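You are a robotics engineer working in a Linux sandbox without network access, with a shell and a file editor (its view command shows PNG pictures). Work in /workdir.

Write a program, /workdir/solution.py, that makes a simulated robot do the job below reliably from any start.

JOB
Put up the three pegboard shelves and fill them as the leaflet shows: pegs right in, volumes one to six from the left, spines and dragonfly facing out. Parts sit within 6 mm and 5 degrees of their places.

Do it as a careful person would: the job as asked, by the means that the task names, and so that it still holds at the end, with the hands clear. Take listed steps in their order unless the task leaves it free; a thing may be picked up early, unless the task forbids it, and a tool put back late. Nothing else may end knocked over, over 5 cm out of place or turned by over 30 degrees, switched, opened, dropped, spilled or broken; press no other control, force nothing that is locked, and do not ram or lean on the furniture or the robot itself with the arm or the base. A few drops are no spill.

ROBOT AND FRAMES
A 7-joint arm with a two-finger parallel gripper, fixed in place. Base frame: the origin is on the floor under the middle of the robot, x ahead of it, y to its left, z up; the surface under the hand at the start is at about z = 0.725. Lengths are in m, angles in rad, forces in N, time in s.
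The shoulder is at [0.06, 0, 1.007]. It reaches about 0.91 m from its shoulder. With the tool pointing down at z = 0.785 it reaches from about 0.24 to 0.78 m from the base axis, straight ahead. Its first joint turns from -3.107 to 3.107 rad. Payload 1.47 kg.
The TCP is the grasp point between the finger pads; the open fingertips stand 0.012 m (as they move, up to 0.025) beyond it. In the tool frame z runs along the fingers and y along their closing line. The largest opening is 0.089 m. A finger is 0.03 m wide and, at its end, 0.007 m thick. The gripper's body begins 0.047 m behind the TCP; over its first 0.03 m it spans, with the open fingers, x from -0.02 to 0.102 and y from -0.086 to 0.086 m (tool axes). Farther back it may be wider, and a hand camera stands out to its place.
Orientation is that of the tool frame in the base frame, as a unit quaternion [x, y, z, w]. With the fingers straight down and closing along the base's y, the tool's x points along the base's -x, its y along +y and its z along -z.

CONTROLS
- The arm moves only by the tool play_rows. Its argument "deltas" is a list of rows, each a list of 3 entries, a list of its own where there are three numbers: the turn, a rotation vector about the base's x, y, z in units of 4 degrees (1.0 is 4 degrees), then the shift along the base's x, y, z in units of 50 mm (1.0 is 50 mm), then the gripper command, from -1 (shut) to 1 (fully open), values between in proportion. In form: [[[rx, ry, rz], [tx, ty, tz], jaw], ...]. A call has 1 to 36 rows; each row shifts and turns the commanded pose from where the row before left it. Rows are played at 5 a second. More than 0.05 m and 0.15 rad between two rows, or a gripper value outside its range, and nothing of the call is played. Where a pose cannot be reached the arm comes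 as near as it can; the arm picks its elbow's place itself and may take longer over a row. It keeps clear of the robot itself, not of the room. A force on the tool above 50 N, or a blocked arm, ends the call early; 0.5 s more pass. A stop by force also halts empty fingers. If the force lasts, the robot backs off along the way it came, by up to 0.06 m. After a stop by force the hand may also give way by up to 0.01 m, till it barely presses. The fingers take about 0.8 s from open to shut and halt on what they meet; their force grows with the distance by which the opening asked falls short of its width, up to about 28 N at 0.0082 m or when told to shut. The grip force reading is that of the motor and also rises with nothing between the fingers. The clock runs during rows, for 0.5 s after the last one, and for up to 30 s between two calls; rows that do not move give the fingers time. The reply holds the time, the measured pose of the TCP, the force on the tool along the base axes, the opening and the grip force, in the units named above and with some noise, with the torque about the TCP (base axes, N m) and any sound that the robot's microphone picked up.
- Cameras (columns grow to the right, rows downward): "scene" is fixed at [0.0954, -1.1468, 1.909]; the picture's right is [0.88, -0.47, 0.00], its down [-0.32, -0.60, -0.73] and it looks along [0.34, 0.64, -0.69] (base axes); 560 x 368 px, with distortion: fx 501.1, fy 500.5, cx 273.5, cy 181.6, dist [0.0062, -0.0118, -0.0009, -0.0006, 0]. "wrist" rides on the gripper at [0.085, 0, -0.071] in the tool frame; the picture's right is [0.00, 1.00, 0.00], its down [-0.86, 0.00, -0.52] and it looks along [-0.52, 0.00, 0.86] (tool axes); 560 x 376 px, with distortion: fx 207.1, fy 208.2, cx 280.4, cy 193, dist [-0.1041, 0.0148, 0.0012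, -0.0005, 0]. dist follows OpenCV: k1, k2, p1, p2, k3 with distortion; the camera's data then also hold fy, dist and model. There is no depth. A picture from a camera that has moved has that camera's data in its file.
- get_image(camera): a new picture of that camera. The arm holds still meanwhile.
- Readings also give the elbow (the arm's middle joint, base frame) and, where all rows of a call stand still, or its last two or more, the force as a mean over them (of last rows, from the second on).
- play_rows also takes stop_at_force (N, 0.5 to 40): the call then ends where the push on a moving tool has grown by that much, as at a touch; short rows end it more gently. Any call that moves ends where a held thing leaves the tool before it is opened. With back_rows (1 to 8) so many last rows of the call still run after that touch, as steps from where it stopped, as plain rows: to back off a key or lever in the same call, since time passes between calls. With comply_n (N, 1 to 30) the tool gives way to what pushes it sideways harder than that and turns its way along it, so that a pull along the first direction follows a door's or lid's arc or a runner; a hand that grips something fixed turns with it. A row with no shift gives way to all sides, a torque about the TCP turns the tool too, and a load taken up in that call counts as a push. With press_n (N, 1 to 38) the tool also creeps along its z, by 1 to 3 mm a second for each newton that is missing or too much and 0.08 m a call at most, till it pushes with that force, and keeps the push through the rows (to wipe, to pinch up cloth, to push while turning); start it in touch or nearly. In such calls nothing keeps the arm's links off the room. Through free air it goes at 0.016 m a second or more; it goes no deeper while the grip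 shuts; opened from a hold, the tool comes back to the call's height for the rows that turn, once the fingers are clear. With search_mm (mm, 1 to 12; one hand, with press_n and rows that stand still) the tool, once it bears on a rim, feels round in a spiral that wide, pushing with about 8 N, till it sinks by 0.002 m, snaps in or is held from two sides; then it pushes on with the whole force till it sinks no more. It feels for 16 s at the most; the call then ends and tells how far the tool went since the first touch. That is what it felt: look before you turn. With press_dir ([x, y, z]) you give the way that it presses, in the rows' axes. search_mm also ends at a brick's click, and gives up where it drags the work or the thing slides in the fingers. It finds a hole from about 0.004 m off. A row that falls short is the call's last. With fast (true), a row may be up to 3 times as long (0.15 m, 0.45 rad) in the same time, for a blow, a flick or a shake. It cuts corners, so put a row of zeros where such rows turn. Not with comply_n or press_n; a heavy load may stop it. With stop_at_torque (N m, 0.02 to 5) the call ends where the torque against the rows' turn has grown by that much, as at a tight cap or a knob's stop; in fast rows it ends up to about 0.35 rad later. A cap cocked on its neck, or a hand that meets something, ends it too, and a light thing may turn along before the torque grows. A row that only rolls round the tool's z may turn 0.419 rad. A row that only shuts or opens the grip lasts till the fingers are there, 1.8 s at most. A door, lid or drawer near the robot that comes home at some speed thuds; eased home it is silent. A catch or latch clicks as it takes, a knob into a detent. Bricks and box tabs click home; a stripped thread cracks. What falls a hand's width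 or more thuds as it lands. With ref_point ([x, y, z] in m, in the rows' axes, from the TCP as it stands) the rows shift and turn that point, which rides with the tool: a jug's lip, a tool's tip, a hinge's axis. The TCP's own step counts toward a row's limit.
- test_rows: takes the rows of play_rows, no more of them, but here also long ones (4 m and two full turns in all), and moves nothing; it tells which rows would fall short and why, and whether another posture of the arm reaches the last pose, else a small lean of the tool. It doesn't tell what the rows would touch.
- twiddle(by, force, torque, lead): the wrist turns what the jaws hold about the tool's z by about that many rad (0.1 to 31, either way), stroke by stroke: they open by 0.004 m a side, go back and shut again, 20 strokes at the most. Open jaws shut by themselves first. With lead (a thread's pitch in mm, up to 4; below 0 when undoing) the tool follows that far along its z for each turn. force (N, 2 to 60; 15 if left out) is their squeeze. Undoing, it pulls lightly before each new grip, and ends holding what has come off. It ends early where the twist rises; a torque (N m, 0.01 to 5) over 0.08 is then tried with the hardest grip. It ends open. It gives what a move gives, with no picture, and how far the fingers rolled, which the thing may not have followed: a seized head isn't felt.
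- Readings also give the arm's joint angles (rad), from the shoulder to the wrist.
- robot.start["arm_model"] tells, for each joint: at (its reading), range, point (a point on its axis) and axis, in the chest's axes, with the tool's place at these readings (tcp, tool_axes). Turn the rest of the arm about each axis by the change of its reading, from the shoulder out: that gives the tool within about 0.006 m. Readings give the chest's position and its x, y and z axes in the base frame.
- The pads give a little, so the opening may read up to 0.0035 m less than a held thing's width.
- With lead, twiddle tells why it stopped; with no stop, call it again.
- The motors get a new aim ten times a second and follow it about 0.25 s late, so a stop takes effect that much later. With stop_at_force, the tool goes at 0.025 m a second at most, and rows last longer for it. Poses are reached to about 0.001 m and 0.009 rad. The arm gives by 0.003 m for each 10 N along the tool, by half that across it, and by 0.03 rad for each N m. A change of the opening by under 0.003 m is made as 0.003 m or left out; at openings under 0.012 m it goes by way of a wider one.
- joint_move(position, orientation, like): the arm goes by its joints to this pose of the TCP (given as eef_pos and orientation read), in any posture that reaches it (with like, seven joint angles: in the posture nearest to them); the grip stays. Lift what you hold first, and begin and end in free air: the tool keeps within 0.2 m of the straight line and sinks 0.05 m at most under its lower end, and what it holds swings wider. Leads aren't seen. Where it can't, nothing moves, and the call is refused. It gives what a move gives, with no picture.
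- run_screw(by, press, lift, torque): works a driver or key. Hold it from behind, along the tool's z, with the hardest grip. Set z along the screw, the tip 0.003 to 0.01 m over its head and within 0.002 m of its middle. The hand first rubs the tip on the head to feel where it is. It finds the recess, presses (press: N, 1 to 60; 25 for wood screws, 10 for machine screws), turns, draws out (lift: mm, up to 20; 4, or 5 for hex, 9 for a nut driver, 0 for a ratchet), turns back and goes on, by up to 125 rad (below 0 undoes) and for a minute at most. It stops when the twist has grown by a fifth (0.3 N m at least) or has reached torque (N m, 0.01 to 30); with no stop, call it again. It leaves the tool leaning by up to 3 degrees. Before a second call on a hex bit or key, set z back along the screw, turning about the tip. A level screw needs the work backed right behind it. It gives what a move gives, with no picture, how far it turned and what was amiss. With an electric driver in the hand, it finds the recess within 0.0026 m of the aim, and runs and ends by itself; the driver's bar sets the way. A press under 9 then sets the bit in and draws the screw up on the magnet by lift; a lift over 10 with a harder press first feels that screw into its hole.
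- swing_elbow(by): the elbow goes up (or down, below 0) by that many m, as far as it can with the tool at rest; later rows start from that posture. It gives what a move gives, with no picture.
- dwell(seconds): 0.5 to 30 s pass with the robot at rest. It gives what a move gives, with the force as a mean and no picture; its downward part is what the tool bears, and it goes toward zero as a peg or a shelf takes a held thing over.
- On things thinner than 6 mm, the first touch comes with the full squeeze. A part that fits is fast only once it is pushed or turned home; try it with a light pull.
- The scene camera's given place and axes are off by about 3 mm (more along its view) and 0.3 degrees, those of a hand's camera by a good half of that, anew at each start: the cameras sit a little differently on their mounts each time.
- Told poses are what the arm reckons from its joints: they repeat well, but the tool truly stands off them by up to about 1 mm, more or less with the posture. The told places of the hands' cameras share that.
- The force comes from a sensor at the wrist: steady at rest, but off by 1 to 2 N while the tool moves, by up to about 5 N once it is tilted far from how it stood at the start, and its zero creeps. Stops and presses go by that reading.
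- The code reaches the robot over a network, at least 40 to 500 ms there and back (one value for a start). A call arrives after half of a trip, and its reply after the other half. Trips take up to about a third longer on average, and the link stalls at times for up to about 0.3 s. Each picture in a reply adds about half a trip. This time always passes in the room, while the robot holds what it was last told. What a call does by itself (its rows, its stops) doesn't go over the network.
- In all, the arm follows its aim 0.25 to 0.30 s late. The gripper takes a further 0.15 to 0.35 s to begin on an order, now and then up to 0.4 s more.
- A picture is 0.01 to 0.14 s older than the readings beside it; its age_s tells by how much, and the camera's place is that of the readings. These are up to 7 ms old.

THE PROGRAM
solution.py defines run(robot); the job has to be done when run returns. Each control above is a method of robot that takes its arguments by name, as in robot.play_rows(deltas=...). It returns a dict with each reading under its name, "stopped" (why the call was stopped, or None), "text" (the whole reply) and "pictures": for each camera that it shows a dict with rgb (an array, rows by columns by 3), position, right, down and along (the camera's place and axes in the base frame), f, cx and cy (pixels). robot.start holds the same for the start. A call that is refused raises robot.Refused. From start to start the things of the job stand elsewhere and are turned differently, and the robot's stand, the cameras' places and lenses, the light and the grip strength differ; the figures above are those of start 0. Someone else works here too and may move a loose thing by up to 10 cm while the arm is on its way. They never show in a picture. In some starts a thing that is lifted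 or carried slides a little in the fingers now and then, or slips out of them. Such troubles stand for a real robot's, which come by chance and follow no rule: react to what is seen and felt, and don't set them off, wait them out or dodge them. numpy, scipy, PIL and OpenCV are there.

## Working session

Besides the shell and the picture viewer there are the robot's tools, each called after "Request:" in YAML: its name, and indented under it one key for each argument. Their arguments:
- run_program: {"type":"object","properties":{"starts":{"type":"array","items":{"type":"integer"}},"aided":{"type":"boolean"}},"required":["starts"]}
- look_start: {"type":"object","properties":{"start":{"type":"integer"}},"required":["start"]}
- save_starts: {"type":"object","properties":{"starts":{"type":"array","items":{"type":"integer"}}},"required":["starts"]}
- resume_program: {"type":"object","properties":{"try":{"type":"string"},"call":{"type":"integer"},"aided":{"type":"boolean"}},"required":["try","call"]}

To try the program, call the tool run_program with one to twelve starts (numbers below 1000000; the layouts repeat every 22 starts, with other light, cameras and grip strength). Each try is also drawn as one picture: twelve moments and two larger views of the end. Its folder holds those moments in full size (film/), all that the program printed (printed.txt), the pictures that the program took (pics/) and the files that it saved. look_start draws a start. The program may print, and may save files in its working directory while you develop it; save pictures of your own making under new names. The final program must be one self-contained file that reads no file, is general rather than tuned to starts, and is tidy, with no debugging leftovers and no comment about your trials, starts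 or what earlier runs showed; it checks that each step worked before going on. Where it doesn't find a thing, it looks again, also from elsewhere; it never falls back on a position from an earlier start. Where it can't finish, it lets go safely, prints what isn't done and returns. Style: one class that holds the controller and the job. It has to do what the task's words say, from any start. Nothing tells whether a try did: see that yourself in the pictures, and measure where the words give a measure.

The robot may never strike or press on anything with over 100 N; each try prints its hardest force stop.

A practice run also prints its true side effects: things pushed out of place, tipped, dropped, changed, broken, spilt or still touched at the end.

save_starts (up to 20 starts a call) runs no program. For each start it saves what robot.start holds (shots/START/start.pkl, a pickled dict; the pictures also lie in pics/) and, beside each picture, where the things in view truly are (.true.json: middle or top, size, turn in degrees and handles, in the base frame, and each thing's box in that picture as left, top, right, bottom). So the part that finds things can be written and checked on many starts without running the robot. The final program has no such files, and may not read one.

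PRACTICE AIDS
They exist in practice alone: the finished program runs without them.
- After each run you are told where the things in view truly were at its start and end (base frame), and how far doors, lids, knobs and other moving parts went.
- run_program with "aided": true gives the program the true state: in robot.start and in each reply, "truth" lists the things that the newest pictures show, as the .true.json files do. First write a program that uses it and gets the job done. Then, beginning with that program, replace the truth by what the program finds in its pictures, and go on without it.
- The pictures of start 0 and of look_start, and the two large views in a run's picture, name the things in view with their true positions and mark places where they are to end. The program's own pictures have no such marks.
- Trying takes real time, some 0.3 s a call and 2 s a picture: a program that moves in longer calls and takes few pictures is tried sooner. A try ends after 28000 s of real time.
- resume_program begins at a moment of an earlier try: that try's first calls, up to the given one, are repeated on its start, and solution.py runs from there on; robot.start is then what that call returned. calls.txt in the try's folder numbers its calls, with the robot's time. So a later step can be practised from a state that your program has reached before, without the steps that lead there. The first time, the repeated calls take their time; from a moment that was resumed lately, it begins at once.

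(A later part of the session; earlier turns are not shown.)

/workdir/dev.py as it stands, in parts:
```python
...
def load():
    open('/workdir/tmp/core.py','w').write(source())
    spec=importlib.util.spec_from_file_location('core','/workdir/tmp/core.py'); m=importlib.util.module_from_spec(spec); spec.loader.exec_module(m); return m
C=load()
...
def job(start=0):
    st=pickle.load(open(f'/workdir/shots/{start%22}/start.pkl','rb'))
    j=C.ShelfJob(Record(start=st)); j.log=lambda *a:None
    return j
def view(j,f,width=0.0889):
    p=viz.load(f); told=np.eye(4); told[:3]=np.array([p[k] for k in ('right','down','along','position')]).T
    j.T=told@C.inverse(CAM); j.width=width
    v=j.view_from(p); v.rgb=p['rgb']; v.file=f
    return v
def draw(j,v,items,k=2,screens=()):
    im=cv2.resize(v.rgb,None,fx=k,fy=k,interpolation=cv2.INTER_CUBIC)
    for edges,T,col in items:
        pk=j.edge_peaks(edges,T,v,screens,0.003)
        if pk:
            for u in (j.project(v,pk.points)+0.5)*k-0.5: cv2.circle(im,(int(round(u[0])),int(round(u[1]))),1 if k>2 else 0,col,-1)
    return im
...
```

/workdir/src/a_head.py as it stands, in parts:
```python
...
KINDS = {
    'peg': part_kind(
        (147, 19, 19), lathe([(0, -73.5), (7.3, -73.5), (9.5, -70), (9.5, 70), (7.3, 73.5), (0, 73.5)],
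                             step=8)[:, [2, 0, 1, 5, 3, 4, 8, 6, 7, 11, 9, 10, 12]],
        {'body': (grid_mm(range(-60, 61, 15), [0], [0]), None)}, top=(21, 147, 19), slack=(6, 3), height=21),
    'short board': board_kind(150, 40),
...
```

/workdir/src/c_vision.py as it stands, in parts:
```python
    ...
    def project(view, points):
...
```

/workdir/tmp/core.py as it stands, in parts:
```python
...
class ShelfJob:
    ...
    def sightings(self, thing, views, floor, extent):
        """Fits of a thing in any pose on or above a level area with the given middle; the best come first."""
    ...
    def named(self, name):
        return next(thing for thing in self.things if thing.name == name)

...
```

```bash
cd /workdir && cat src/g_check.py src/h_handle.py
```

```text
    # ----------------------------------------------------------- checks by eye

    @staticmethod
    def lose(thing, T):
        """Notes that a thing has to be looked for, and near which pose."""
        thing.T, thing.last, thing.placed, thing.movable = None, T, False, False

    def refit(self, thing, views, reach=0.008, angle=5 * DEG, T=None):
        """Fits a thing anew on its support, near where it is thought to be."""
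        T = thing.T if T is None else T
        is_round = SYMMETRY.get(thing.kind, 1) > 2 and T[2, 2] > 0.99
        fit = self.fit(thing.shape.edges, T, views, self.world(thing).boxes[1:],
                       self.flat_moves(reach, 0 if is_round else angle))
        self.log('refit', thing.name, len(views), reach, (twist_between(T, fit.T) * ([1000] * 3 + [57.3] * 3)).round(1), round(fit.score, 2), round(fit.count), self.truly(fit.T, thing))  #D
        return fit

    def confirm(self, thing, views):
        """Refits a thing; false if the newest view does not show it at about that pose."""
        fit = self.refit(thing, views, 0.011)
        close, wide = (self.refit(thing, views[-1:], *span, fit.T) for span in ((0.002, DEG), (0.022, 12 * DEG)))
        if close.score < min(0.22, 0.004 * close.count) or wide.score > close.score + 0.15:
            return False
        thing.T = fit.T
        return True

    def views_of(self, point, distance, sides, bearing=None):
        """Pictures of a point from each side (degrees round it and from above), or as near to that as the arm gets."""
        bearing, views = np.arctan2(point[1], point[0]) if bearing is None else bearing, []
        for side, slope in sides:
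            for share, lower, more in ((1, 0, 0), (1, 15, 0.03), (0.5, 0, 0.05), (0.5, 25, 0.08)):
                yaw = bearing + side * share * DEG
                eye = point - slant((slope + lower) * DEG, yaw)[:3, 2] * (distance + more)
                view = self.look_from(eye, slope + lower + 20, yaw / DEG)
                if view:
                    views.append(view)
                    break
        return views

    def misplacement(self, thing):
        """The shift and turn of a thing from its place, along the pegboard's axes."""
        return (twist_between(thing.goal, thing.T).reshape(2, 3) @ self.board[:3, :3]).ravel()

    def fault(self, thing):
        """How much of the tolerance a thing's misplacement uses up."""
        miss = self.misplacement(thing)
        return max(np.linalg.norm(miss[:3]) / 0.006, np.linalg.norm(miss[3:]) / (5 * DEG))

    def inspect(self, thing):
        """Measures a thing at the pegboard from two sides, and notes whether it is in its place."""
        middle = thing.T[:3, 3]
        views = self.views_of(middle, 0.2 + 0.3 * thing.shape.half.max(), ((-18, 30), (18, 30)), heading(self.board))
        if views and not self.confirm(thing, views):
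            self.lose(thing, thing.T)
            raise RuntimeError(f'the {thing.name} does not stand where it was left')
        thing.placed = self.fault(thing) < min(0.55 + 0.1 * thing.tries, 0.95)
        self.log('INSPECT', thing.name, (self.misplacement(thing) * ([1000] * 3 + [57.3] * 3)).round(1), thing.placed, self.truly(thing.goal, thing))  #D

    def fingers(self):
        return posed(self.T, hand_boxes(self.width + 0.003)[:6])

    def finger_play(self):
        """The small twists of a held thing that come of the fingers' give."""
        pad, (across, closing, along) = carried(self.T, PAD * EZ), self.T[:3, :3].T
        return np.array([np.r_[closing * 0.0005, 0, 0, 0]] + [
            np.r_[np.cross(axis, carried(self.T, self.held.grip[:3, 3]) - pad), axis] * 0.5 * DEG for axis in (across, along)])

    def learn_grip(self):
        """Finds where the thing just gripped sits along the pads, and notes the edges that it shows there."""
        thing, closing, self.held_edges = self.held, self.T[:3, 1], None
        if thing.kind == 'plant':
            return
        views, edges, T = [self.look()], thing.shape.edges, self.T @ thing.grip
        ends = edges[np.abs(edges[:, 3:6] @ T[:3, :3].T @ closing) > 0.7]
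        level = np.r_[unit(np.cross(closing, EZ)), 0, 0, 0][None]
        close, wide = (self.fit(ends, T, views, self.fingers(), level * reach) for reach in (0.002, 0.012))
        if wide.score > max(0.3, close.score + 0.08):
            T = wide.T
        elif close.score > 0.2:
            T = close.T
        self.log('learn', thing.name, (twist_between(self.T @ thing.grip, T)[:3] * 1000).round(1), round(close.score, 2), round(wide.score, 2), self.truly(T, thing))  #D
        thing.grip, self.held_down = inverse(self.T) @ T, -self.T[2, :3]
        moves = np.pad(self.T[:3, :3].T * 0.002, ((0, 0), (0, 3)))
        shown = self.fit(edges, T, views, self.fingers(), moves, self.finger_play()).T
        peaks = self.edge_peaks(edges, shown, views[0], self.fingers(), 0.003)
        if peaks:
            value = peaks.value * np.exp(-0.5 * (peaks.place / 1.5) ** 2)
            place = np.take_along_axis(peaks.place, value.argmax(1)[:, None], 1)
            edges = edges.copy()
            edges[peaks.index, :3] += (peaks.pull * place / (peaks.pull ** 2).sum(1, keepdims=True)) @ shown[:3, :3]
            edges[:, :3] = carried(inverse(T) @ shown, edges[:, :3])
            self.held_edges = np.delete(edges, peaks.index[value.max(1) < 0.15], 0)

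    def slid_pose(self, views, down):
        """Where views that share the tool's pose show the held thing, if clearly not where it was; else None."""
        T, closing, pad = self.T @ self.held.grip, self.T[:3, 1], carried(self.T, PAD * EZ)

        def fit_from(slide, swing, scale):
            seed = shift(pad + down * slide) @ turn(closing * swing * DEG) @ shift(-pad) @ T
            moves = np.array([np.r_[down * 0.007, 0, 0, 0], np.r_[np.cross(down, closing) * (0.001 + 0.15 * slide), 0, 0, 0],
                              np.r_[np.cross(closing, seed[:3, 3] - pad), closing] * 7 * DEG])
            fit = self.fit(self.held_edges, seed, views, self.fingers(), moves * scale, self.finger_play())
            change = twist_between(T, fit.T).reshape(2, 3)
            fit.T = twisted(T, np.r_[change[0] - closing * (change[0] @ closing), closing * (change[1] @ closing)])
            slid = carried(fit.T @ inverse(T), pad) - pad
            odd = np.linalg.norm(slid - down * max(slid @ down, 0)) - 0.2 * np.linalg.norm(slid)
            fit.merit = (fit.score - np.linalg.norm(slid) - 0.1 * np.linalg.norm(twist_between(T, fit.T)[3:])
                         - 100 * max(odd - 0.0015, 0))
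            return fit

        still = fit_from(0, 0, 0.1)
        swings = (0, -12, 12, -25, 25) + ((-38, 38, -51, 51, -64, 64) if still.score < 0.35 else ())
        best = max((fit_from(slide, swing, 1) for slide in (0.004, 0.016, 0.028) for swing in swings),
                   key=lambda fit: fit.merit)
        self.log('SLID' if best.merit > max(still.score + 0.06, 0.3) else 'grip', self.held.name, len(views), round(still.score, 2), round(best.score, 2), (twist_between(T, best.T) * ([1000] * 3 + [57.3] * 3)).round(), self.truly(T, self.held))  #D
        return best.T if best.merit > max(still.score + 0.06, 0.3) else None

    def follow_grip(self):
        """Looks whether the held thing has slid down or swung between the pads, and corrects its grip.

        A slide counts only if it also shows before another background.
        """
        if self.held_edges is None:
            return
        first, here = self.look(), self.T
        down, self.held_down = unit((self.held_down - here[2, :3]) * (1, 0, 1)), -here[2, :3]
        if self.slid_pose([first], here[:3, :3] @ down) is None:
            return
        self.rise(0.04)
        self.check_load()
        first.T = self.T @ inverse(here) @ first.T
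        T = self.slid_pose([first, self.look()], self.T[:3, :3] @ down)
        if T is not None:
            self.held.grip = inverse(self.T) @ T
        self.creep(here)
    # ---------------------------------------------------------------- handling

    def depth(self, A, B):
        """How far pose B lies beyond pose A toward the pegboard."""
        return (B[:3, 3] - A[:3, 3]) @ self.board[:3, 0]

    def check_load(self):
        """Raises if what was held has left the fingers."""
        thing = self.held
        if thing and (self.width < self.held_width - 0.006 or 'left the tool' in (self.stopped or '')):
            self.play([self.row()] * 6)
            self.held_width = self.width
            if self.width < 0.006:
                self.held = None
                self.lose(thing, self.T @ thing.grip)
                raise RuntimeError(f'the {thing.name} slipped out of the fingers')

    def carry(self, *path, **options):
        arrived, reason = self.move(*path, **options), self.stopped
        self.check_load()
        if not arrived:
            raise RuntimeError(f'a move was {reason}')

    def feel(self, goal, force, step):
        """Moves toward a pose until the tool meets something; tells whether it did."""
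        touched = not self.move(goal, step=step, stop_at_force=force) or np.linalg.norm((goal - self.T)[:3, 3]) > 0.004
        if touched and not self.stopped: self.log('SHORT', self.reply['text'][:400].replace('\n', ' '))  #D
        self.check_load()
        return touched

    def creep(self, goal):
        """Goes slowly to a pose that is close to other things; backs off and raises if the tool meets one."""
        start = self.T
        if self.feel(goal, 13, 0.005):
            self.doubt = self.T[:3, 3]
            self.carry(start, step=0.02)
            raise RuntimeError('something stood in the way')

    def sight_pick(self, thing, pick):
        """Goes down to just before a pick, with a look at the thing from afar and from near."""
        views = []
        for _ in range(2):
            views.append(self.look())
            if not self.confirm(thing, views):
                self.move(pick.path[0])
                self.lose(thing, thing.T)
                raise RuntimeError(f'the {thing.name} is not where it was')
            near = self.pick_ways(thing, pick)[1][1]
            if len(views) == 1:
                self.creep(near)
            self.arrive(near)
        if thing.kind.endswith('board') and abs(thing.T[2, 2]) < 0.5:
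            fits = [self.refit(thing, views, 0.002, DEG, thing.T @ turn(EX * angle)) for angle in (0, np.pi)]
            if fits[1].score > fits[0].score + 0.02:
                thing.T = fits[1].T
                self.move(pick.path[0])
                raise RuntimeError(f'the grooves of the {thing.name} are on its other face')

    def pick_up(self, thing, plan):
        pick, self.planned = plan.pick, plan.q
        self.go_to_start(plan.path, thing)
        self.set_jaws(pick.opening)
        self.sight_pick(thing, pick)
        loaded, (far, near, at) = self.pick_ways(thing, pick)
        if not self.feel(at, 8, 0.005) and self.arrive(at):
            self.set_jaws(0)
            self.play([self.row()] * 2)
        if self.jaw > -1 or abs(self.width - pick.hold.width + 0.001) > 0.005:
            self.set_jaws(pick.opening)
            self.move(near, far)
            self.doubt = at[:3, 3]
            raise RuntimeError(f'the fingers did not get hold of the {thing.name}')
        thing.grip, thing.last = inverse(pick.hold.T), self.squared(thing.T, pick)
        thing.grip[[0, 2], 3] = (inverse(self.T) @ at @ thing.grip)[[0, 2], 3]
        self.held, self.held_width, thing.placed, thing.movable = thing, self.width, False, True
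        self.learn_grip()
        self.carry(loaded[1], step=0.012)
        self.carry(loaded[0])

    def lower(self, at):
        """Lowers the load until it stands, which is early if it has slid down unseen."""
        above = moved(at, z=0.006)
        if self.feel(above, 7, 0.003):
            return self.T[2, 3] - at[2, 3] < 0.03
        self.arrive(above)
        return self.feel(moved(at, z=-0.012), 5, 0.001)

    def seat_peg(self, at):
        """Feeds the held peg into its hole, feeling round the hole's place where it meets the rim."""
        for y, z in PECKS:
            self.arrive(self.on_board(at, -0.042, y, z - 0.001))
            self.feel(self.on_board(self.T, x=0.016), 6, 0.002)
            self.log('peck', y, z, 36 + 1000 * self.depth(at, self.T))  #D
            if self.depth(at, self.T) > -0.029:
                self.feel(self.on_board(self.T, x=self.depth(self.T, at) + 0.002), 14, 0.003)
                self.log('peg depth', 36 + 1000 * self.depth(at, self.T))  #D
                return self.caught_sideways()
            self.move(self.on_board(self.T, x=-0.006))
        return False

    def caught_sideways(self):
        """Whether the held peg is in a hole, and has not just swung in the fingers."""
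        middle = self.on_board(self.T, x=-0.004)
        self.carry(middle)
        caught = self.feel(self.on_board(middle, y=0.009), 5, 0.001)
        self.log('sideways', caught, (twist_between(middle, self.T)[:3] * 1000).round(1))  #D
        self.carry(middle)
        return caught

    def lay_board(self, at):
        """Lays the held board on its pegs and slides it back to the pegboard."""
        laid = self.lower(self.on_board(at, x=-0.005))
        if laid:
            self.feel(self.on_board(self.T, x=0.011), 7, 0.001)
        return laid

    def choose_place(self, thing, targets):
        """The first of the targets to which rows can take the thing as it now sits in the fingers."""
        hold, world = Record(T=inverse(thing.grip), width=self.width), self.world()
        for target in targets:
            place = Record(**vars(target), hold=hold)
            self.check_place(thing, place, world)
            if not place.blockers and any(self.rows_cost(route + place.path, world) < 7 for route in itertools.islice(
                    self.routes(self.T, place.path[0], self.airborne(), world), 3)):
                return place
        raise RuntimeError(f'the {thing.name} cannot be put there as it is held')

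    def put_down(self, thing, place, targets):
        """Takes the held thing to a place, or to another of the targets if it slides on the way, and lets it go."""
        for stage in range(3):
            self.follow_grip()
            slid = np.linalg.norm(twist_between(inverse(place.hold.T), thing.grip) * (1, 1, 1, 0.06, 0.06, 0.06)) > 0.005
            if slid:
                if stage == 2:
                    self.carry(place.path[0])
                place = self.choose_place(thing, targets)
            (far, near, at), empty = self.ways(thing, place.T, place.T @ inverse(thing.grip))
            if stage == 0 or slid:
                self.go_to_start([far, near, at] + empty[1::-1])
            if stage == 1 or (stage == 2 and slid):
                self.creep(near)
        seat = {'peg': self.seat_peg, 'short board': self.lay_board, 'long board': self.lay_board}
        if not (self.lower if place.spare else seat.get(thing.kind, self.lower))(at):
            self.carry(near, far, step=0.02)
            raise RuntimeError(f'the {thing.name} did not come to rest as it should')
        miss = twist_between(place.T, self.T @ thing.grip)
        self.log('released off', (miss * ([1000] * 3 + [57.3] * 3)).round(1))  #D
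        thing.T, thing.movable, self.held = twisted(place.T, miss * (1, 1, 0, 0, 0, 1)), place.spare, None
        self.set_jaws(self.release_width(thing, place.hold))
        self.carry(*empty[1::-1], step=0.02)
        if place.spare and not self.confirm(thing, [self.look()]):
            self.lose(thing, thing.T)
            raise RuntimeError(f'the {thing.name} does not stand where it was left')

    def push(self, thing, T, way):
        """Pushes a thing along one of the pegboard's axes to a pose; false if the fingertips cannot get at it."""
        push = self.plan_push(thing, T, way)
        if push.blockers and None not in push.blockers:
            self.clear_way([push])
            push = self.plan_push(thing, T, way)
        if push.blockers:
            return False
        far, near, at = push.path
        along = self.board[:3, :3] @ way
        self.set_jaws(0)
        self.go_to_start(push.path)
        self.creep(near)
        self.arrive(near)
        touched = self.feel(moved(at, along * 0.012 * (thing.kind == 'peg')), 12, 0.003)
        short = (at - self.T)[:3, 3] @ along
        self.log('pushed', thing.name, (twist_between(at, self.T) * ([1000] * 3 + [57.3] * 3)).round(1))  #D
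        thing.T = moved(thing.T, along * ((T - thing.T)[:3, 3] @ along - max(short, 0)))
        self.carry(moved(self.T, -along * 0.015), far)
        if thing.kind == 'peg':
            thing.placed = touched and short < 0.004
            if not touched:
                self.lose(thing, thing.T)
                raise RuntimeError(f'the {thing.name} is not in its hole')
        return True
```

```bash
cd /workdir && cat src/j_job.py src/y_dev.py src/z_tail.py; cat dev.py build.py mk_seeks.py t_plan.py
```

```text
    # --------------------------------------------------------------------- job

    def named(self, name):
        return next(thing for thing in self.things if thing.name == name)

    def clear_way(self, options, waiting=(), keep_free=()):
        """Sets aside whatever stands in the options' paths; gives the names of what could not be moved."""
        keep_free = (*keep_free, self.room_for(*options))
        return {name for name in sorted(set().union(*(option.blockers for option in options)))
                if not self.set_aside(self.named(name), waiting=waiting, keep_free=keep_free)}

    def transfer(self, thing, planner, waiting=(), keep_free=(), plan=None):
        """Clears the way for a plan and carries it out; false if the planner has none that can be cleared."""
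        stuck = set(waiting)
        for _ in range(8):
            self.stuck = stuck
            plan, self.stuck = plan or planner(), set()
            self.log('plan', thing.name, plan and (plan.blockers, round(float(plan.cost), 1), plan.place.T[:2, 3].round(3).tolist(), 'aside' * plan.place.spare, (plan.pick.twist / DEG).round().tolist(), plan.pick.slanted, round(float(plan.pick.opening - plan.pick.hold.width), 3), (plan.pick.hold.T[:3, 3] * 1000).round().tolist(), plan.pick.path[2][:3, 2].round(2).tolist()))  #D
            if plan is None:
                break
            if not plan.blockers:
                self.checkpoint(thing.name)  #D
                self.pick_up(thing, plan)
                self.put_down(thing, plan.place, plan.targets)
                return True
            stuck |= self.clear_way([plan], (*waiting, thing.name), keep_free)
            plan = None
        return False

    def set_aside(self, thing, for_regrip=False, waiting=(), keep_free=()):
        """Stands a thing on a free spot, and first whatever is in the way of that."""
        return self.transfer(thing, lambda: self.plan_aside(thing, for_regrip, keep_free), waiting, keep_free)

    def bring(self, thing):
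        """Takes a thing toward its place: straight there, or to a free spot where it can be taken better."""
        plan = self.plan_final(thing)
        if plan and thing.movable and len(plan.pick.blockers - plan.place.blockers) > 1:
            regrip = self.plan_aside(thing, True)
            if regrip and not regrip.blockers:
                return self.transfer(thing, None, plan=regrip)
        return (plan and self.transfer(thing, lambda: self.plan_final(thing), plan=plan)) or self.set_aside(thing, True)

    def nudge(self, thing):
        """Pushes a thing that stands near its place toward it; false if that is not the way to correct it."""
        miss = self.misplacement(thing)
        x, y, z = miss[:3]
        if (thing.kind in ('frame', 'vase', 'plant') or not -0.05 < x < 0.005 or abs(z) > 0.005
                or abs(y) > (0.035 if thing.kind in STANDOFFS else 0.005) or np.linalg.norm(miss[3:]) > 12 * DEG):
            return False
        if thing.kind in STANDOFFS and abs(y) > 0.003 and self.push(thing, self.on_board(thing.goal, x=x), -np.sign(y) * EY):
            return True
        return (x < -0.002 or thing.kind == 'peg') and self.push(thing, self.on_board(thing.goal, y=y), EX)

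    def advance(self, thing):
        """Does the next thing that brings a part nearer to its place, and looks at the outcome."""
        near = self.fault(thing) < 1
        if not (self.nudge(thing) or self.bring(thing) or near):
            raise RuntimeError(f'there is no way to take the {thing.name} to its place')
        thing.tries += near
        if thing.kind != 'peg' and self.shelved(thing, thing.T):
            self.inspect(thing)

    def supposing(self, things, planner):
        """What a planner makes of the room with the things already in their places."""
        bare = self.fixed
        self.fixed = np.concatenate([bare] + [posed(thing.goal, thing.shape.box) for thing in things])
        plan, self.fixed = planner(), bare
        return plan

    def clear_shelf_room(self):
        """Moves away what stands where the shelves will be, or so near that it could not be reached later."""
        parts = [thing for thing in self.things if thing.kind in HOLDERS]
        room = np.concatenate([posed(part.goal, part.shape.box) for part in parts if part.kind != 'peg'])
        room[:, 3, 2] = 0.3
        for thing in self.things:
            gap = box_gaps(posed(thing.T, thing.shape.box), room, 0.15).min() if thing.movable else 1
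            if gap < 0.04 or gap < 0.15 and not self.supposing(parts, lambda: self.plan_aside(thing)):
                self.set_aside(thing)

    def free_long_board(self):
        """Stands the long board aside if the pegs would shut it off."""
        board, pegs = self.named('long board'), [thing for thing in self.things if thing.kind == 'peg']
        plan = self.supposing(pegs, lambda: self.plan_final(board))
        self.log('free long board', plan and (plan.blockers, plan.cost))  #D
        if plan is None or plan.cost - 10 * len(plan.blockers) > 8:
            plans = [self.plan_final(peg) for peg in pegs if not peg.placed and peg.T is not None]
            self.set_aside(board, for_regrip=True, keep_free=[self.room_for(plan) for plan in plans if plan])

    def park(self, thing):
        """Puts the held thing back where it was, or on a free spot."""
        stance = turn(EZ * (heading(thing.goal) - heading(self.board))) @ thing.shape.rest
        spots = self.free_spots(thing, stance, {yaw: abs(yaw) / 90 for yaw in range(-150, 181, 30)}, count=6)
        spots.insert(0, Record(T=thing.last, cost=0.0, spare=True))
        self.put_down(thing, self.choose_place(thing, spots), spots)

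    def seek(self, thing):
        spot = np.r_[thing.last[:2, 3], TABLE + 0.02]
        self.set_jaws(OPENING)
        self.log('SEEK', thing.name, spot.round(3))  #D
        self.views_of(spot, 0.36, SEARCH_SIDES)
        self.checkpoint('sought ' + thing.name)  #D
        thing.setbacks = 99

    def step(self):
        """Does the most urgent piece of work; false if there is none left."""
        open_things = [thing for thing in self.things if not thing.placed and thing.setbacks < SETBACKS]
        lost = [thing for thing in open_things if thing.T is None]
        if not (self.held or open_things):
            return False
        thing = self.held or (lost + open_things)[0]
        if not self.held and any(other.kind in HOLDERS and not other.placed and other.setbacks >= SETBACKS for other in self.things):
            return False
        thing.setbacks += 1
        if self.held:
            self.park(thing)
        elif lost:
            self.seek(thing)
        else:
            if thing.name == 'peg 1':
                self.clear_shelf_room()
            if thing.name == 'peg 5' and not self.shelved(thing, thing.T) and not self.named('long board').movable:
                self.free_long_board()
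            self.advance(thing)
        return thing.setbacks < 200

    def work(self):
        self.survey()
        while True:
            try:
                if not self.step():
                    break
            except RuntimeError as trouble:
                print(trouble)
                self.log('TROUBLE', trouble)  #D
                self.look()  #D
                if self.T[2, 3] < TABLE + 0.25:
                    self.rise(0.04)
                if self.held and self.held.setbacks > SETBACKS + 2:
                    break
        print('not done:', [thing.name for thing in self.things if not thing.placed])
    def log(self, *words):  #D
        with open('log.txt', 'a') as file:  #D
            r = self.reply  #D
            if words[0] in ('play', 'swing'):  #D
                print('   ', r['time_s'], *words, r['eef_pos'], r['joint angles'], 'F', r['wrist_force'], 'w', r['gripper_width'], r['gripper_force'], r['stopped'] or '', file=file)  #D
            else:  #D
                print(r['time_s'], *words, file=file)  #D
#D
    def checkpoint(self, label):  #D
        import pickle  #D
        state = {k: v for k, v in self.__dict__.items() if k not in ('robot', 'masks', 'reply', 'last_view', 'truth')}  #D
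        with open('states.pkl', 'ab') as file:  #D
            pickle.dump((self.reply['time_s'], label, state), file)  #D
        self.log('CHECKPOINT', label)  #D
#D
    def truly(self, T, thing):  #D
        word = {'book': 'volume', 'short board': 'short', 'long board': 'long', 'plant': 'succul'}.get(thing.kind, thing.kind)  #D
        things = [t for t in getattr(self, 'truth', None) or [] if word in t['name']]  #D
        if not things:  #D
            return ''  #D
        t = min(things, key=lambda t: np.linalg.norm(np.array(t['centre']) - T[:3, 3]))  #D
        return 'truth %s %s yaw %s tilt %s' % (t['name'][:5], ((np.array(t['centre']) - T[:3, 3]) * 1000).round(1), round((t['yaw'] - heading(T) / DEG + 45) % 90 - 45), t.get('tilt'))  #D
#D
    def audit(self):  #D
        import pickle  #D
        with open('truths.pkl', 'ab') as file:  #D
            pickle.dump((self.reply['time_s'], self.width, self.truth), file)  #D
        known = [(t, self.T @ t.grip if t is self.held else t.T) for t in self.things if t.T is not None]  #D
        seen = self.__dict__.setdefault('audited', set())  #D
        for t in self.truth or []:  #D
            word = {'book': 'volume', 'short board': 'short', 'long board': 'long', 'plant': 'succul'}  #D
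            same = [(k, T) for k, T in known if word.get(k.kind, k.kind) in t['name']] or known  #D
            if same:  #D
                k, T = min(same, key=lambda e: np.linalg.norm(np.array(t['centre']) - e[1][:3, 3]))  #D
                off = ((np.array(t['centre']) - T[:3, 3]) * 1000).round()  #D
                key = (t['name'], tuple(np.round(t['centre'], 2)))  #D
                if np.linalg.norm(off) > (3.5 if k is self.held else 6) and key not in seen:  #D
                    seen.add(key)  #D
                    self.log('AUDIT', t['name'], t['centre'], t['yaw'], t.get('tilt'), 'nearest', k.name, off, 'HELD' * (k is self.held))  #D


def run(robot):
    np.set_printoptions(suppress=True, linewidth=200)  #D
    ShelfJob(robot).work()
import glob,json,numpy as np,cv2,importlib.util,sys,os,pickle,warnings
from types import SimpleNamespace as Record
import viz
DY={}
for d,l in {0:(0,1,14,19,21),.05:(2,4,7,9,13),-.05:(5,6,8,10,11,12,15,16,18),-.1:(3,17,20)}.items():
    for s in l: DY[s]=d
def source():
    parts=sorted(glob.glob('/workdir/src/[a-z]_*.py'))
    return ''.join(open(p).read()+('\n\n' if p.endswith('a_head.py') else '' if 'z_' in p or p==parts[-2] else '\n') for p in parts)
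def load():
    open('/workdir/tmp/core.py','w').write(source())
    spec=importlib.util.spec_from_file_location('core','/workdir/tmp/core.py'); m=importlib.util.module_from_spec(spec); spec.loader.exec_module(m); return m
C=load()
CAM=np.eye(4); a=np.radians(31.2); CAM[:3,:3]=np.array([[0,1,0],[-np.cos(a),0,-np.sin(a)],[-np.sin(a),0,np.cos(a)]]).T; CAM[:3,3]=[0.0845,0,-0.0706]
def job(start=0):
    st=pickle.load(open(f'/workdir/shots/{start%22}/start.pkl','rb'))
    j=C.ShelfJob(Record(start=st)); j.log=lambda *a:None
    return j
def view(j,f,width=0.0889):
    p=viz.load(f); told=np.eye(4); told[:3]=np.array([p[k] for k in ('right','down','along','position')]).T
    j.T=told@C.inverse(CAM); j.width=width
    v=j.view_from(p); v.rgb=p['rgb']; v.file=f
    return v
def draw(j,v,items,k=2,screens=()):
    im=cv2.resize(v.rgb,None,fx=k,fy=k,interpolation=cv2.INTER_CUBIC)
    for edges,T,col in items:
        pk=j.edge_peaks(edges,T,v,screens,0.003)
        if pk:
            for u in (j.project(v,pk.points)+0.5)*k-0.5: cv2.circle(im,(int(round(u[0])),int(round(u[1]))),1 if k>2 else 0,col,-1)
    return im
def truth(s):
    return json.load(open(f'/workdir/shots/{s%22}/pics/000_scene.true.json'))['things']
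import dev,sys,re
s=dev.source()
if len(sys.argv)>1 and sys.argv[1]=='final':
    s=''.join(l for l in s.splitlines(True) if not l.rstrip().endswith('#D'))
    s=re.sub(r'\n{4,}','\n\n\n',s)
elif len(sys.argv)>1: s+=open(sys.argv[1]).read()
compile(s,'solution.py','exec'); open('/workdir/solution.py','w').write(s); print(len(s.splitlines()),'lines')
from mk_carries import *
out=[]
for run in sorted(sum((glob.glob(f'runs/{p}_start*') for p in sys.argv[1:]),[])):
    S=states(run); ts,fs=pictures(run); TR=truths(run); tt=np.array([t[0] for t in TR])
    starts=[float(l.split()[0]) for l in open(run+'/log.txt') if ' SEEK ' in l]
    for t,label,st in S:
        if not label.startswith('sought'): continue
        t0=max(s for s in starts if s<=t); ks=[k for k in range(len(tt)) if t0<tt[k]<=t+0.01]
        th=[x for x in st['things'] if x.name==label[7:]][0]
        tr={}
        for k in ks:
            for x in TR[k][2] or []:
                if WORD.get(th.kind,th.kind) in x['name'] and (th.kind!='book' or x['name'].startswith(['blue','green','red','cream','teal','brown'][int(th.name[-1])-1])): tr[tuple(np.round(x['centre'],2))]=x
        tr=[x for x in tr.values() if all(o.T is None or np.linalg.norm(o.T[:3,3]-x['centre'])>0.012 for o in st['things'])]
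        tr.sort(key=lambda x:np.linalg.norm(x['centre'][:2]-th.last[:2,3]))
        for o in st['things']: o.shape=None
        out.append(dict(run=run,t=t,name=th.name,state=st,files=[fs[k] for k in ks],truth=tr))
        dy=st['board'][1,3]
        print(len(out)-1,run[5:],th.name,len(ks),'from',(th.last[:3,3]-(0,dy,.725)).round(2),[((np.array(x['centre'])-(0,dy,.725)).round(3).tolist(),x.get('tilt')) for x in tr[:1]],len(tr))
pickle.dump(out,open('tmp/seeks.pkl','wb'))
from dev import *
import time,traceback
from scipy.spatial.transform import Rotation
np.set_printoptions(suppress=True,linewidth=200)
L=pickle.load(open('tmp/layouts.pkl','rb'))
class Mock:
    class Refused(Exception): pass
    def __init__(s,start): s.start=start; s.t=0; s.calls=0
    def bind(s,j): s.j=j; s.q=j.q.copy(); s.T=j.T.copy(); s.w=0.0889; s.want=s.keep=None
    def reply(s):
        s.calls+=1
        if s.calls>2500: raise SystemExit('FAILED endless')
        return {'time_s':round(s.t,1),'eef_pos':s.T[:3,3].round(4).tolist(),'orientation':Rotation.from_matrix(s.T[:3,:3]).as_quat().tolist(),'joint angles':s.q.round(3).tolist(),'wrist_force':[0,0,0],'gripper_width':s.w,'gripper_force':0,'stopped':None,'text':''}
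    def play_rows(s,deltas,**o):
        for r,t,jaw in deltas:
            s.T=C.twisted(s.T,np.r_[np.array(t)*.05,np.array(r)*4*C.DEG])
            q,ok=s.j.solve(s.T,s.q[None],6); s.q=q[0]
            if not ok[0]: print('   !! row fell short',s.T[:3,3].round(3))
            s.w=.0889*(jaw+1)/2
            if jaw>-1: s.keep=None
            if jaw==-1 and (s.want or s.keep): s.w=s.want or s.keep
            s.t+=.2
        s.t+=.7
        return s.reply()
    def joint_move(s,position,like,orientation):
        s.q=np.array(like); s.T=s.j.tool_of(s.q)[0]; s.t+=3
        return s.reply()
class J(C.ShelfJob):
    verbose=False
    def look(s): return None
    def truly(s,*a): return ''
    def checkpoint(s,l): pass
    def confirm(s,*a): return True
    def refit(s,thing,views,*a,**k): return Record(T=thing.T,score=1)
    def learn_grip(s): s.held_edges=None; s.robot.want=None; s.robot.keep=s.width
    def look_from(s,*a):
        s.look=lambda:True
        return super().look_from(*a)
    def feel(s,goal,force,step):
        s.move(goal); return force not in (8,7,13)
    def lower(s,at): s.move(at); return True
    def lay_board(s,at): s.move(at); return True
    def seat_peg(s,at): s.move(at); return True
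    def swing(s,q):
        if s.held: print('!!jointmove',s.held.name)
        return super().swing(q)
    def pick_up(s,thing,plan):
        s.robot.want=plan.pick.hold.width; super().pick_up(thing,plan)
    def log(s,*w):
        if w[0] in('plan','TROUBLE','free long board') or s.verbose and w[0] not in('play',): print(round(s.robot.t),round(time.process_time()-s.t0),*w)
    def survey(s):
        l=s.layout; s.board=B=l['board']
        B[2,3]=.725; s.things=[s.new_thing(*x) for x in C.LEAFLET]
        for t in s.things: t.T=l['things'][t.name]; t.movable=t.kind not in('peg','long board','short board')
        s.fixed=np.concatenate([s.fixed,C.posed(B,C.FURNITURE)]+[C.posed(t.T,C.HOLDERS[t.kind]) for t in s.things if not t.movable])
        for t in s.things:
            if t.kind=='short board' and t.T[1,2]>0: t.T=t.T@C.turn(C.EX*np.pi)
        s.things=[t for t in s.things if t.T is not None]
def make(n):
    r=Mock(pickle.load(open(f'shots/{n}/start.pkl','rb'))); j=J(r); r.bind(j); j.layout=L[n]; j.t0=time.process_time(); return j
if __name__=='__main__':
  for n in sys.argv[1:]:
    J.verbose=n.endswith('v'); n=int(n.rstrip('v'))
    j=make(n); print('== layout',n)
    try: j.work(); print('OK' if all(t.placed for t in j.things) else 'FAILED',round(j.robot.t),j.robot.calls)
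    except RuntimeError as e: print('FAILED',e,[f.name for f in traceback.extract_tb(e.__traceback__)])
```

```bash
cd /workdir && cat t_track.sh mk_carries.py | head -70; (timeout 500 python t_plan.py 6 2>&1 | tail -4 | cut -c1-200)
```

```text
export OMP_NUM_THREADS=1 OPENBLAS_NUM_THREADS=1
python t_track.py 0 2 & sleep 2; python t_track.py 1 2; wait
python - <<'F'
import pickle,numpy as np
R=sum((pickle.load(open(f'tmp/track{k}.pkl','rb')) for k in (0,1)),[]); K=[r for r in R if r['true'] is not None]
for kind in sorted({r['kind'] for r in R}):
    k=[r for r in K if r['kind']==kind]; a=[r for r in R if r['kind']==kind]
    e=np.array([np.linalg.norm((r['est']-r['true'])[::2]) for r in k]); t=np.array([np.linalg.norm(r['true'][::2]) for r in k])
    print(kind,len(a),'truth',len(k),'slid',(t>4).sum(),'err>4',(e>4).sum(),'of still',((e>4)&(t<=4)).sum(),'flags',sum(r['flag'] for r in a),'still score p10/50',np.percentile([r['log'][0] for r in a],[10,50]).round(2),'dt',round(np.mean([r['dt'] for r in a]),2))
seen=set()
for r in sorted(K,key=lambda r:(r['n'],r['t'])):
    if np.linalg.norm((r['est']-r['true'])[::2])>4 and r['n'] not in seen and len(seen)<22: seen.add(r['n']); print(r['n'],r['run'],r['t'],r['kind'],r['est'][::2].round(),r['true'][::2].round(),r['flag'],*r['log'][:2])
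F
from mk_grips import *
WORD={'book':'volume','short board':'short','long board':'long','plant':'succul','frame':'plaque'}
def truths(run):
    S=[]
    with open(f'{run}/truths.pkl','rb') as f:
        while True:
            try: S.append(pickle.load(f))
            except EOFError: return S
if __name__=='__main__':
  out=[]
  for run in sorted(sum((glob.glob(f'runs/{p}_start*') for p in sys.argv[1:]),[])):
    S=states(run); ts,fs=pictures(run); TR=truths(run); assert len(TR)==len(fs),(run,len(TR),len(fs)); cur=None
    tt=np.array([t[0] for t in TR]); j=job(int(run.split('start')[1]))
    for l in open(run+'/log.txt'):
        m=re.match(r'([0-9.]+) (learn|grip|SLID) ([a-z ]+?(?: \d(?= (?:\[|\d)))?) (?:\[|\d)',l)
        if not m: continue
        t=float(m.group(1)); k=np.searchsorted(tt,t+0.01)-1
        if m.group(2)=='learn':
            st=[s for s in S if s[0]<=t][-1][2]; th=[x for x in st['things'] if x.name==m.group(3)][0]
            j.mount=st['mount']; j.held=None
            T=j.fit(C.KINDS[th.kind].edges,th.T,[view(j,fs[i],TR[i][1]) for i in (k-2,k-1)],[],j.flat_moves(0.005,0 if th.kind=='vase' else 0.05)).T
            v=view(j,fs[k],TR[k][1]); g=C.inverse(j.T)@T
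            if th.kind!='vase':
                a=np.abs(g[1,:3]).argmax(); n=g[:3,a]*np.sign(g[1,a]); g[:3,:3]=C.turn(np.cross(n,C.EY))[:3,:3]@g[:3,:3]
            g[1,3]=g[1,3] if th.kind=='bookend' else 0
            cur=dict(run=run,name=th.name,kind=th.kind,mount=st['mount'],grip=g,looks=[]); out.append(cur); last=T[:3,3]; lastT=j.T
        elif cur is None or cur['looks'][-1]['k']==k: continue
        p=viz.load(fs[k]); told=np.eye(4); told[:3]=np.array([p[q] for q in ('right','down','along','position')]).T; tool=told@C.inverse(CAM)
        c=[(C.carried(C.inverse(tool),np.array(x['centre'])),x) for x in TR[k][2] or [] if WORD.get(cur['kind'],cur['kind']) in x['name']]
        c=[x for x in c if np.linalg.norm(x[0]-cur['grip'][:3,3])<0.05 and abs(x[0][1]-cur['grip'][1,3])<0.006]
        cur['looks'].append(dict(k=k,t=t,file=fs[k],width=TR[k][1],centre=c[0][0] if c else None))
  out=[o for o in out if len(o['looks'])>1]
  pickle.dump(out,open('tmp/carries.pkl','wb'))
  print(len(out),sum(len(o['looks'])-1 for o in out),sum(l['centre'] is not None for o in out for l in o['looks'][1:]))
  d=[np.linalg.norm(l['centre']-o['looks'][0]['centre']) for o in out if o['looks'][0]['centre'] is not None for l in o['looks'][1:] if l['centre'] is not None]
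  print(np.histogram(np.array(d)*1000,[0,1,2,3,4,6,10,20,50])[0])
1019 49 plan frame (set(), 2.6, [0.778, 0.22], '', [0.0, 0.0], False, 0.016, [-5.0, 0.0, 2.0], [0.22, -0.76, -0.62])
1053 51 plan vase (set(), 2.8, [0.757, 0.15], '', [0.0, 0.0], False, 0.016, [-4.0, 0.0, 46.0], [0.19, -0.74, -0.64])
not done: []
OK 1097 590
```

```bash
cd /workdir && timeout 300 python mk_seeks.py 019 023 2>&1 | cut -c1-170
```

```text
0 019_start0 volume 3 6 from [ 0.5  -0.44  0.07] [([0.485, -0.428, 0.065], 0)] 1
1 019_start0 peg 6 6 from [ 0.78 -0.28  0.24] [([0.739, -0.212, 0.01], 90)] 1
2 019_start1 peg 1 6 from [0.69 0.28 0.17] [([0.694, 0.278, 0.01], 90)] 1
3 019_start1 peg 2 6 from [0.72 0.2  0.16] [([0.724, 0.197, 0.01], 90)] 2
4 019_start1 peg 3 6 from [0.7  0.12 0.11] [([0.706, 0.118, 0.014], 90)] 3
5 019_start1 peg 4 6 from [ 0.7  -0.12  0.11] [([0.706, -0.122, 0.014], 90)] 4
6 019_start1 peg 5 5 from [ 0.55 -0.09  0.17] [([0.551, -0.09, 0.021], 90)] 5
7 019_start1 peg 6 6 from [ 0.6  -0.21  0.21] [([0.628, -0.118, 0.013], 90)] 6
8 019_start1 long board 6 from [ 0.66 -0.33  0.22] [([0.57, -0.449, 0.008], 180)] 1
9 019_start1 left board 6 from [ 0.62 -0.08  0.23] [([0.718, -0.17, 0.025], 171)] 1
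10 019_start1 right board 6 from [ 0.58 -0.28  0.24] [([0.652, -0.263, 0.036], 180)] 2
11 019_start1 left bookend 6 from [0.62 0.12 0.2 ] [] 0
12 019_start1 volume 1 6 from [ 0.43 -0.47  0.07] [([0.381, -0.504, 0.023], 80)] 1
13 019_start1 volume 3 6 from [ 0.35 -0.54  0.07] [([0.28, -0.578, 0.027], 76)] 1
14 019_start1 volume 4 6 from [ 0.24 -0.6   0.07] [([0.199, -0.622, 0.011], 90)] 1
15 019_start1 volume 5 6 from [ 0.5  -0.43  0.07] [([0.445, -0.497, 0.034], 80)] 1
16 019_start1 volume 6 6 from [0.64 0.12 0.23] [([0.741, 0.124, 0.049], 90)] 1
17 019_start1 right bookend 6 from [ 0.74 -0.09  0.18] [([0.712, 0.048, 0.03], 75)] 1
18 019_start1 plant 6 from [ 0.67 -0.24  0.36] [] 0
19 019_start1 frame 6 from [ 0.59 -0.36  0.04] [] 0
20 019_start1 vase 6 from [0.54 0.29 0.25] [] 0
21 019_start4 volume 1 6 from [0.64 0.27 0.07] [([0.636, 0.268, 0.065], 0)] 1
22 019_start4 volume 5 6 from [0.59 0.21 0.07] [([0.587, 0.211, 0.065], 0)] 1
23 019_start4 left bookend 6 from [0.64 0.09 0.2 ] [] 0
24 019_start4 volume 2 6 from [0.73 0.03 0.19] [([0.62, -0.034, 0.025], 79)] 1
25 019_start4 volume 3 6 from [0.69 0.   0.21] [([0.618, 0.077, 0.038], 68)] 1
26 019_start4 volume 4 6 from [ 0.28 -0.61  0.23] [([0.256, -0.577, 0.065], 0)] 1
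27 019_start4 volume 6 5 from [0.52 0.06 0.43] [([0.492, 0.136, 0.029], 106)] 1
28 019_start4 right bookend 6 from [0.49 0.24 0.04] [([0.492, 0.237, 0.04], 0)] 1
29 019_start4 plant 6 from [ 0.64 -0.24  0.36] [] 0
30 019_start4 frame 6 from [0.77 0.27 0.25] [] 0
31 019_start4 vase 6 from [0.66 0.2  0.28] [] 0
32 019_start5 frame 6 from [ 0.44 -0.36  0.21] [] 0
33 019_start5 peg 1 6 from [0.64 0.28 0.19] [([0.654, 0.176, 0.012], 88)] 1
34 019_start5 peg 2 6 from [0.72 0.2  0.16] [([0.685, 0.205, 0.021], 80)] 2
35 019_start5 peg 3 6 from [0.64 0.12 0.19] [([0.621, 0.181, 0.012], 88)] 3
36 019_start5 peg 4 6 from [ 0.64 -0.12  0.19] [([0.666, -0.083, 0.013], 88)] 4
37 019_start5 peg 5 5 from [ 0.57 -0.12  0.19] [([0.588, -0.065, 0.022], 86)] 5
38 019_start5 peg 6 6 from [ 0.69 -0.28  0.24] [([0.698, -0.358, 0.01], 90)] 6
39 019_start5 long board 6 from [ 0.28 -0.64  0.22] [([0.284, -0.647, 0.052], 90)] 1
40 023_start15 frame 6 from [0.63 0.11 0.3 ] [] 0
41 023_start2 volume 6 6 from [ 0.26 -0.62  0.23] [([0.217, -0.508, 0.045], 90)] 1
42 023_start2 left board 5 from [ 0.55 -0.23  0.06] [([0.575, -0.224, 0.057], 90)] 1
43 023_start21 volume 6 6 from [0.62 0.11 0.26] [([0.737, 0.17, 0.045], 90)] 1
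44 023_start21 right bookend 5 from [ 0.48 -0.32  0.2 ] [] 0
```

```bash
cd /workdir && cat > t_seek.py <<'F'
from mk_carries import *
import time
np.set_printoptions(suppress=True,linewidth=200)
CASES=pickle.load(open('tmp/seeks.pkl','rb'))
def setup(n):
    c=CASES[n]; j=job(int(c['run'].split('start')[1])); st=pickle.loads(pickle.dumps(c['state']))
    vars(j).update(st); j.log=lambda *a:None; j.masks={}
    for t in j.things: t.shape=C.KINDS[t.kind]
    th=j.named(c['name']); j.held=None
    return c,j,th,[view(j,f) for f in c['files']]
def sheet(j,vs,items,name,centre,k=2,w=230,h=190):
    ims=[]
    for v in vs:
        im=draw(j,v,items,k); u=(j.project(v,centre)*k).astype(int)
        im=np.pad(im,((600,600),(600,600),(0,0))); u=np.clip(u,0,(560*k,376*k))+600
        ims.append(im[u[1]-h:u[1]+h,u[0]-w:u[0]+w])
    while len(ims)%3: ims.append(ims[0]*0)
    cv2.imwrite(name,np.vstack([np.hstack(ims[i:i+3]) for i in range(0,len(ims),3)])[...,::-1])
if __name__=='__main__':
  a,b=map(int,sys.argv[1:3]); out={}
  for n in range(a,len(CASES),b):
    c,j,th,vs=setup(n); t0=time.process_time()
    fits=j.sightings(th,vs,np.r_[th.last[:2,3],C.TABLE],(0.24,0.24))
    out[n]=fits
    tr=[np.array(x['centre']) for x in c['truth']]
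    d=[min([np.linalg.norm(f.T[:3,3]-x) for x in tr] or [9]) for f in fits]
    hit=[k for k,e in enumerate(d) if e<0.006]
    print(n,c['name'],round(time.process_time()-t0),'best',round(fits[0].score,2),round(d[0]*1000),'| hit',hit[:3],[round(fits[k].score,2) for k in hit[:3]],'| false',[round(f.score,2) for f,e in zip(fits,d) if e>0.015][:2],flush=True)
  pickle.dump(out,open(f'tmp/seekfits{a}.pkl','wb'))
F
python build.py && (export OMP_NUM_THREADS=1 OPENBLAS_NUM_THREADS=1; timeout 200 python t_seek.py 8 100 2>&1 | tail -8 | cut -c1-200)
```

```text
2086 lines
8 long board 6 best 0.65 2 | hit [0, 1, 2] [np.float64(0.65), np.float64(0.64), np.float64(0.64)] | false [np.float64(0.59), np.float64(0.56)]
```

```bash
cd /workdir && sed -i 's/round(fits\[k\].score,2)/round(float(fits[k].score),2)/; s/round(f.score,2) for/round(float(f.score),2) for/' t_seek.py && (export OMP_NUM_THREADS=1 OPENBLAS_NUM_THREADS=1; nohup python t_seek.py 0 2 > tmp/seek0.txt 2>&1 & sleep 2; nohup python t_seek.py 1 2 > tmp/seek1.txt 2>&1 &) ; sleep 1; echo started
```

```text
started
```

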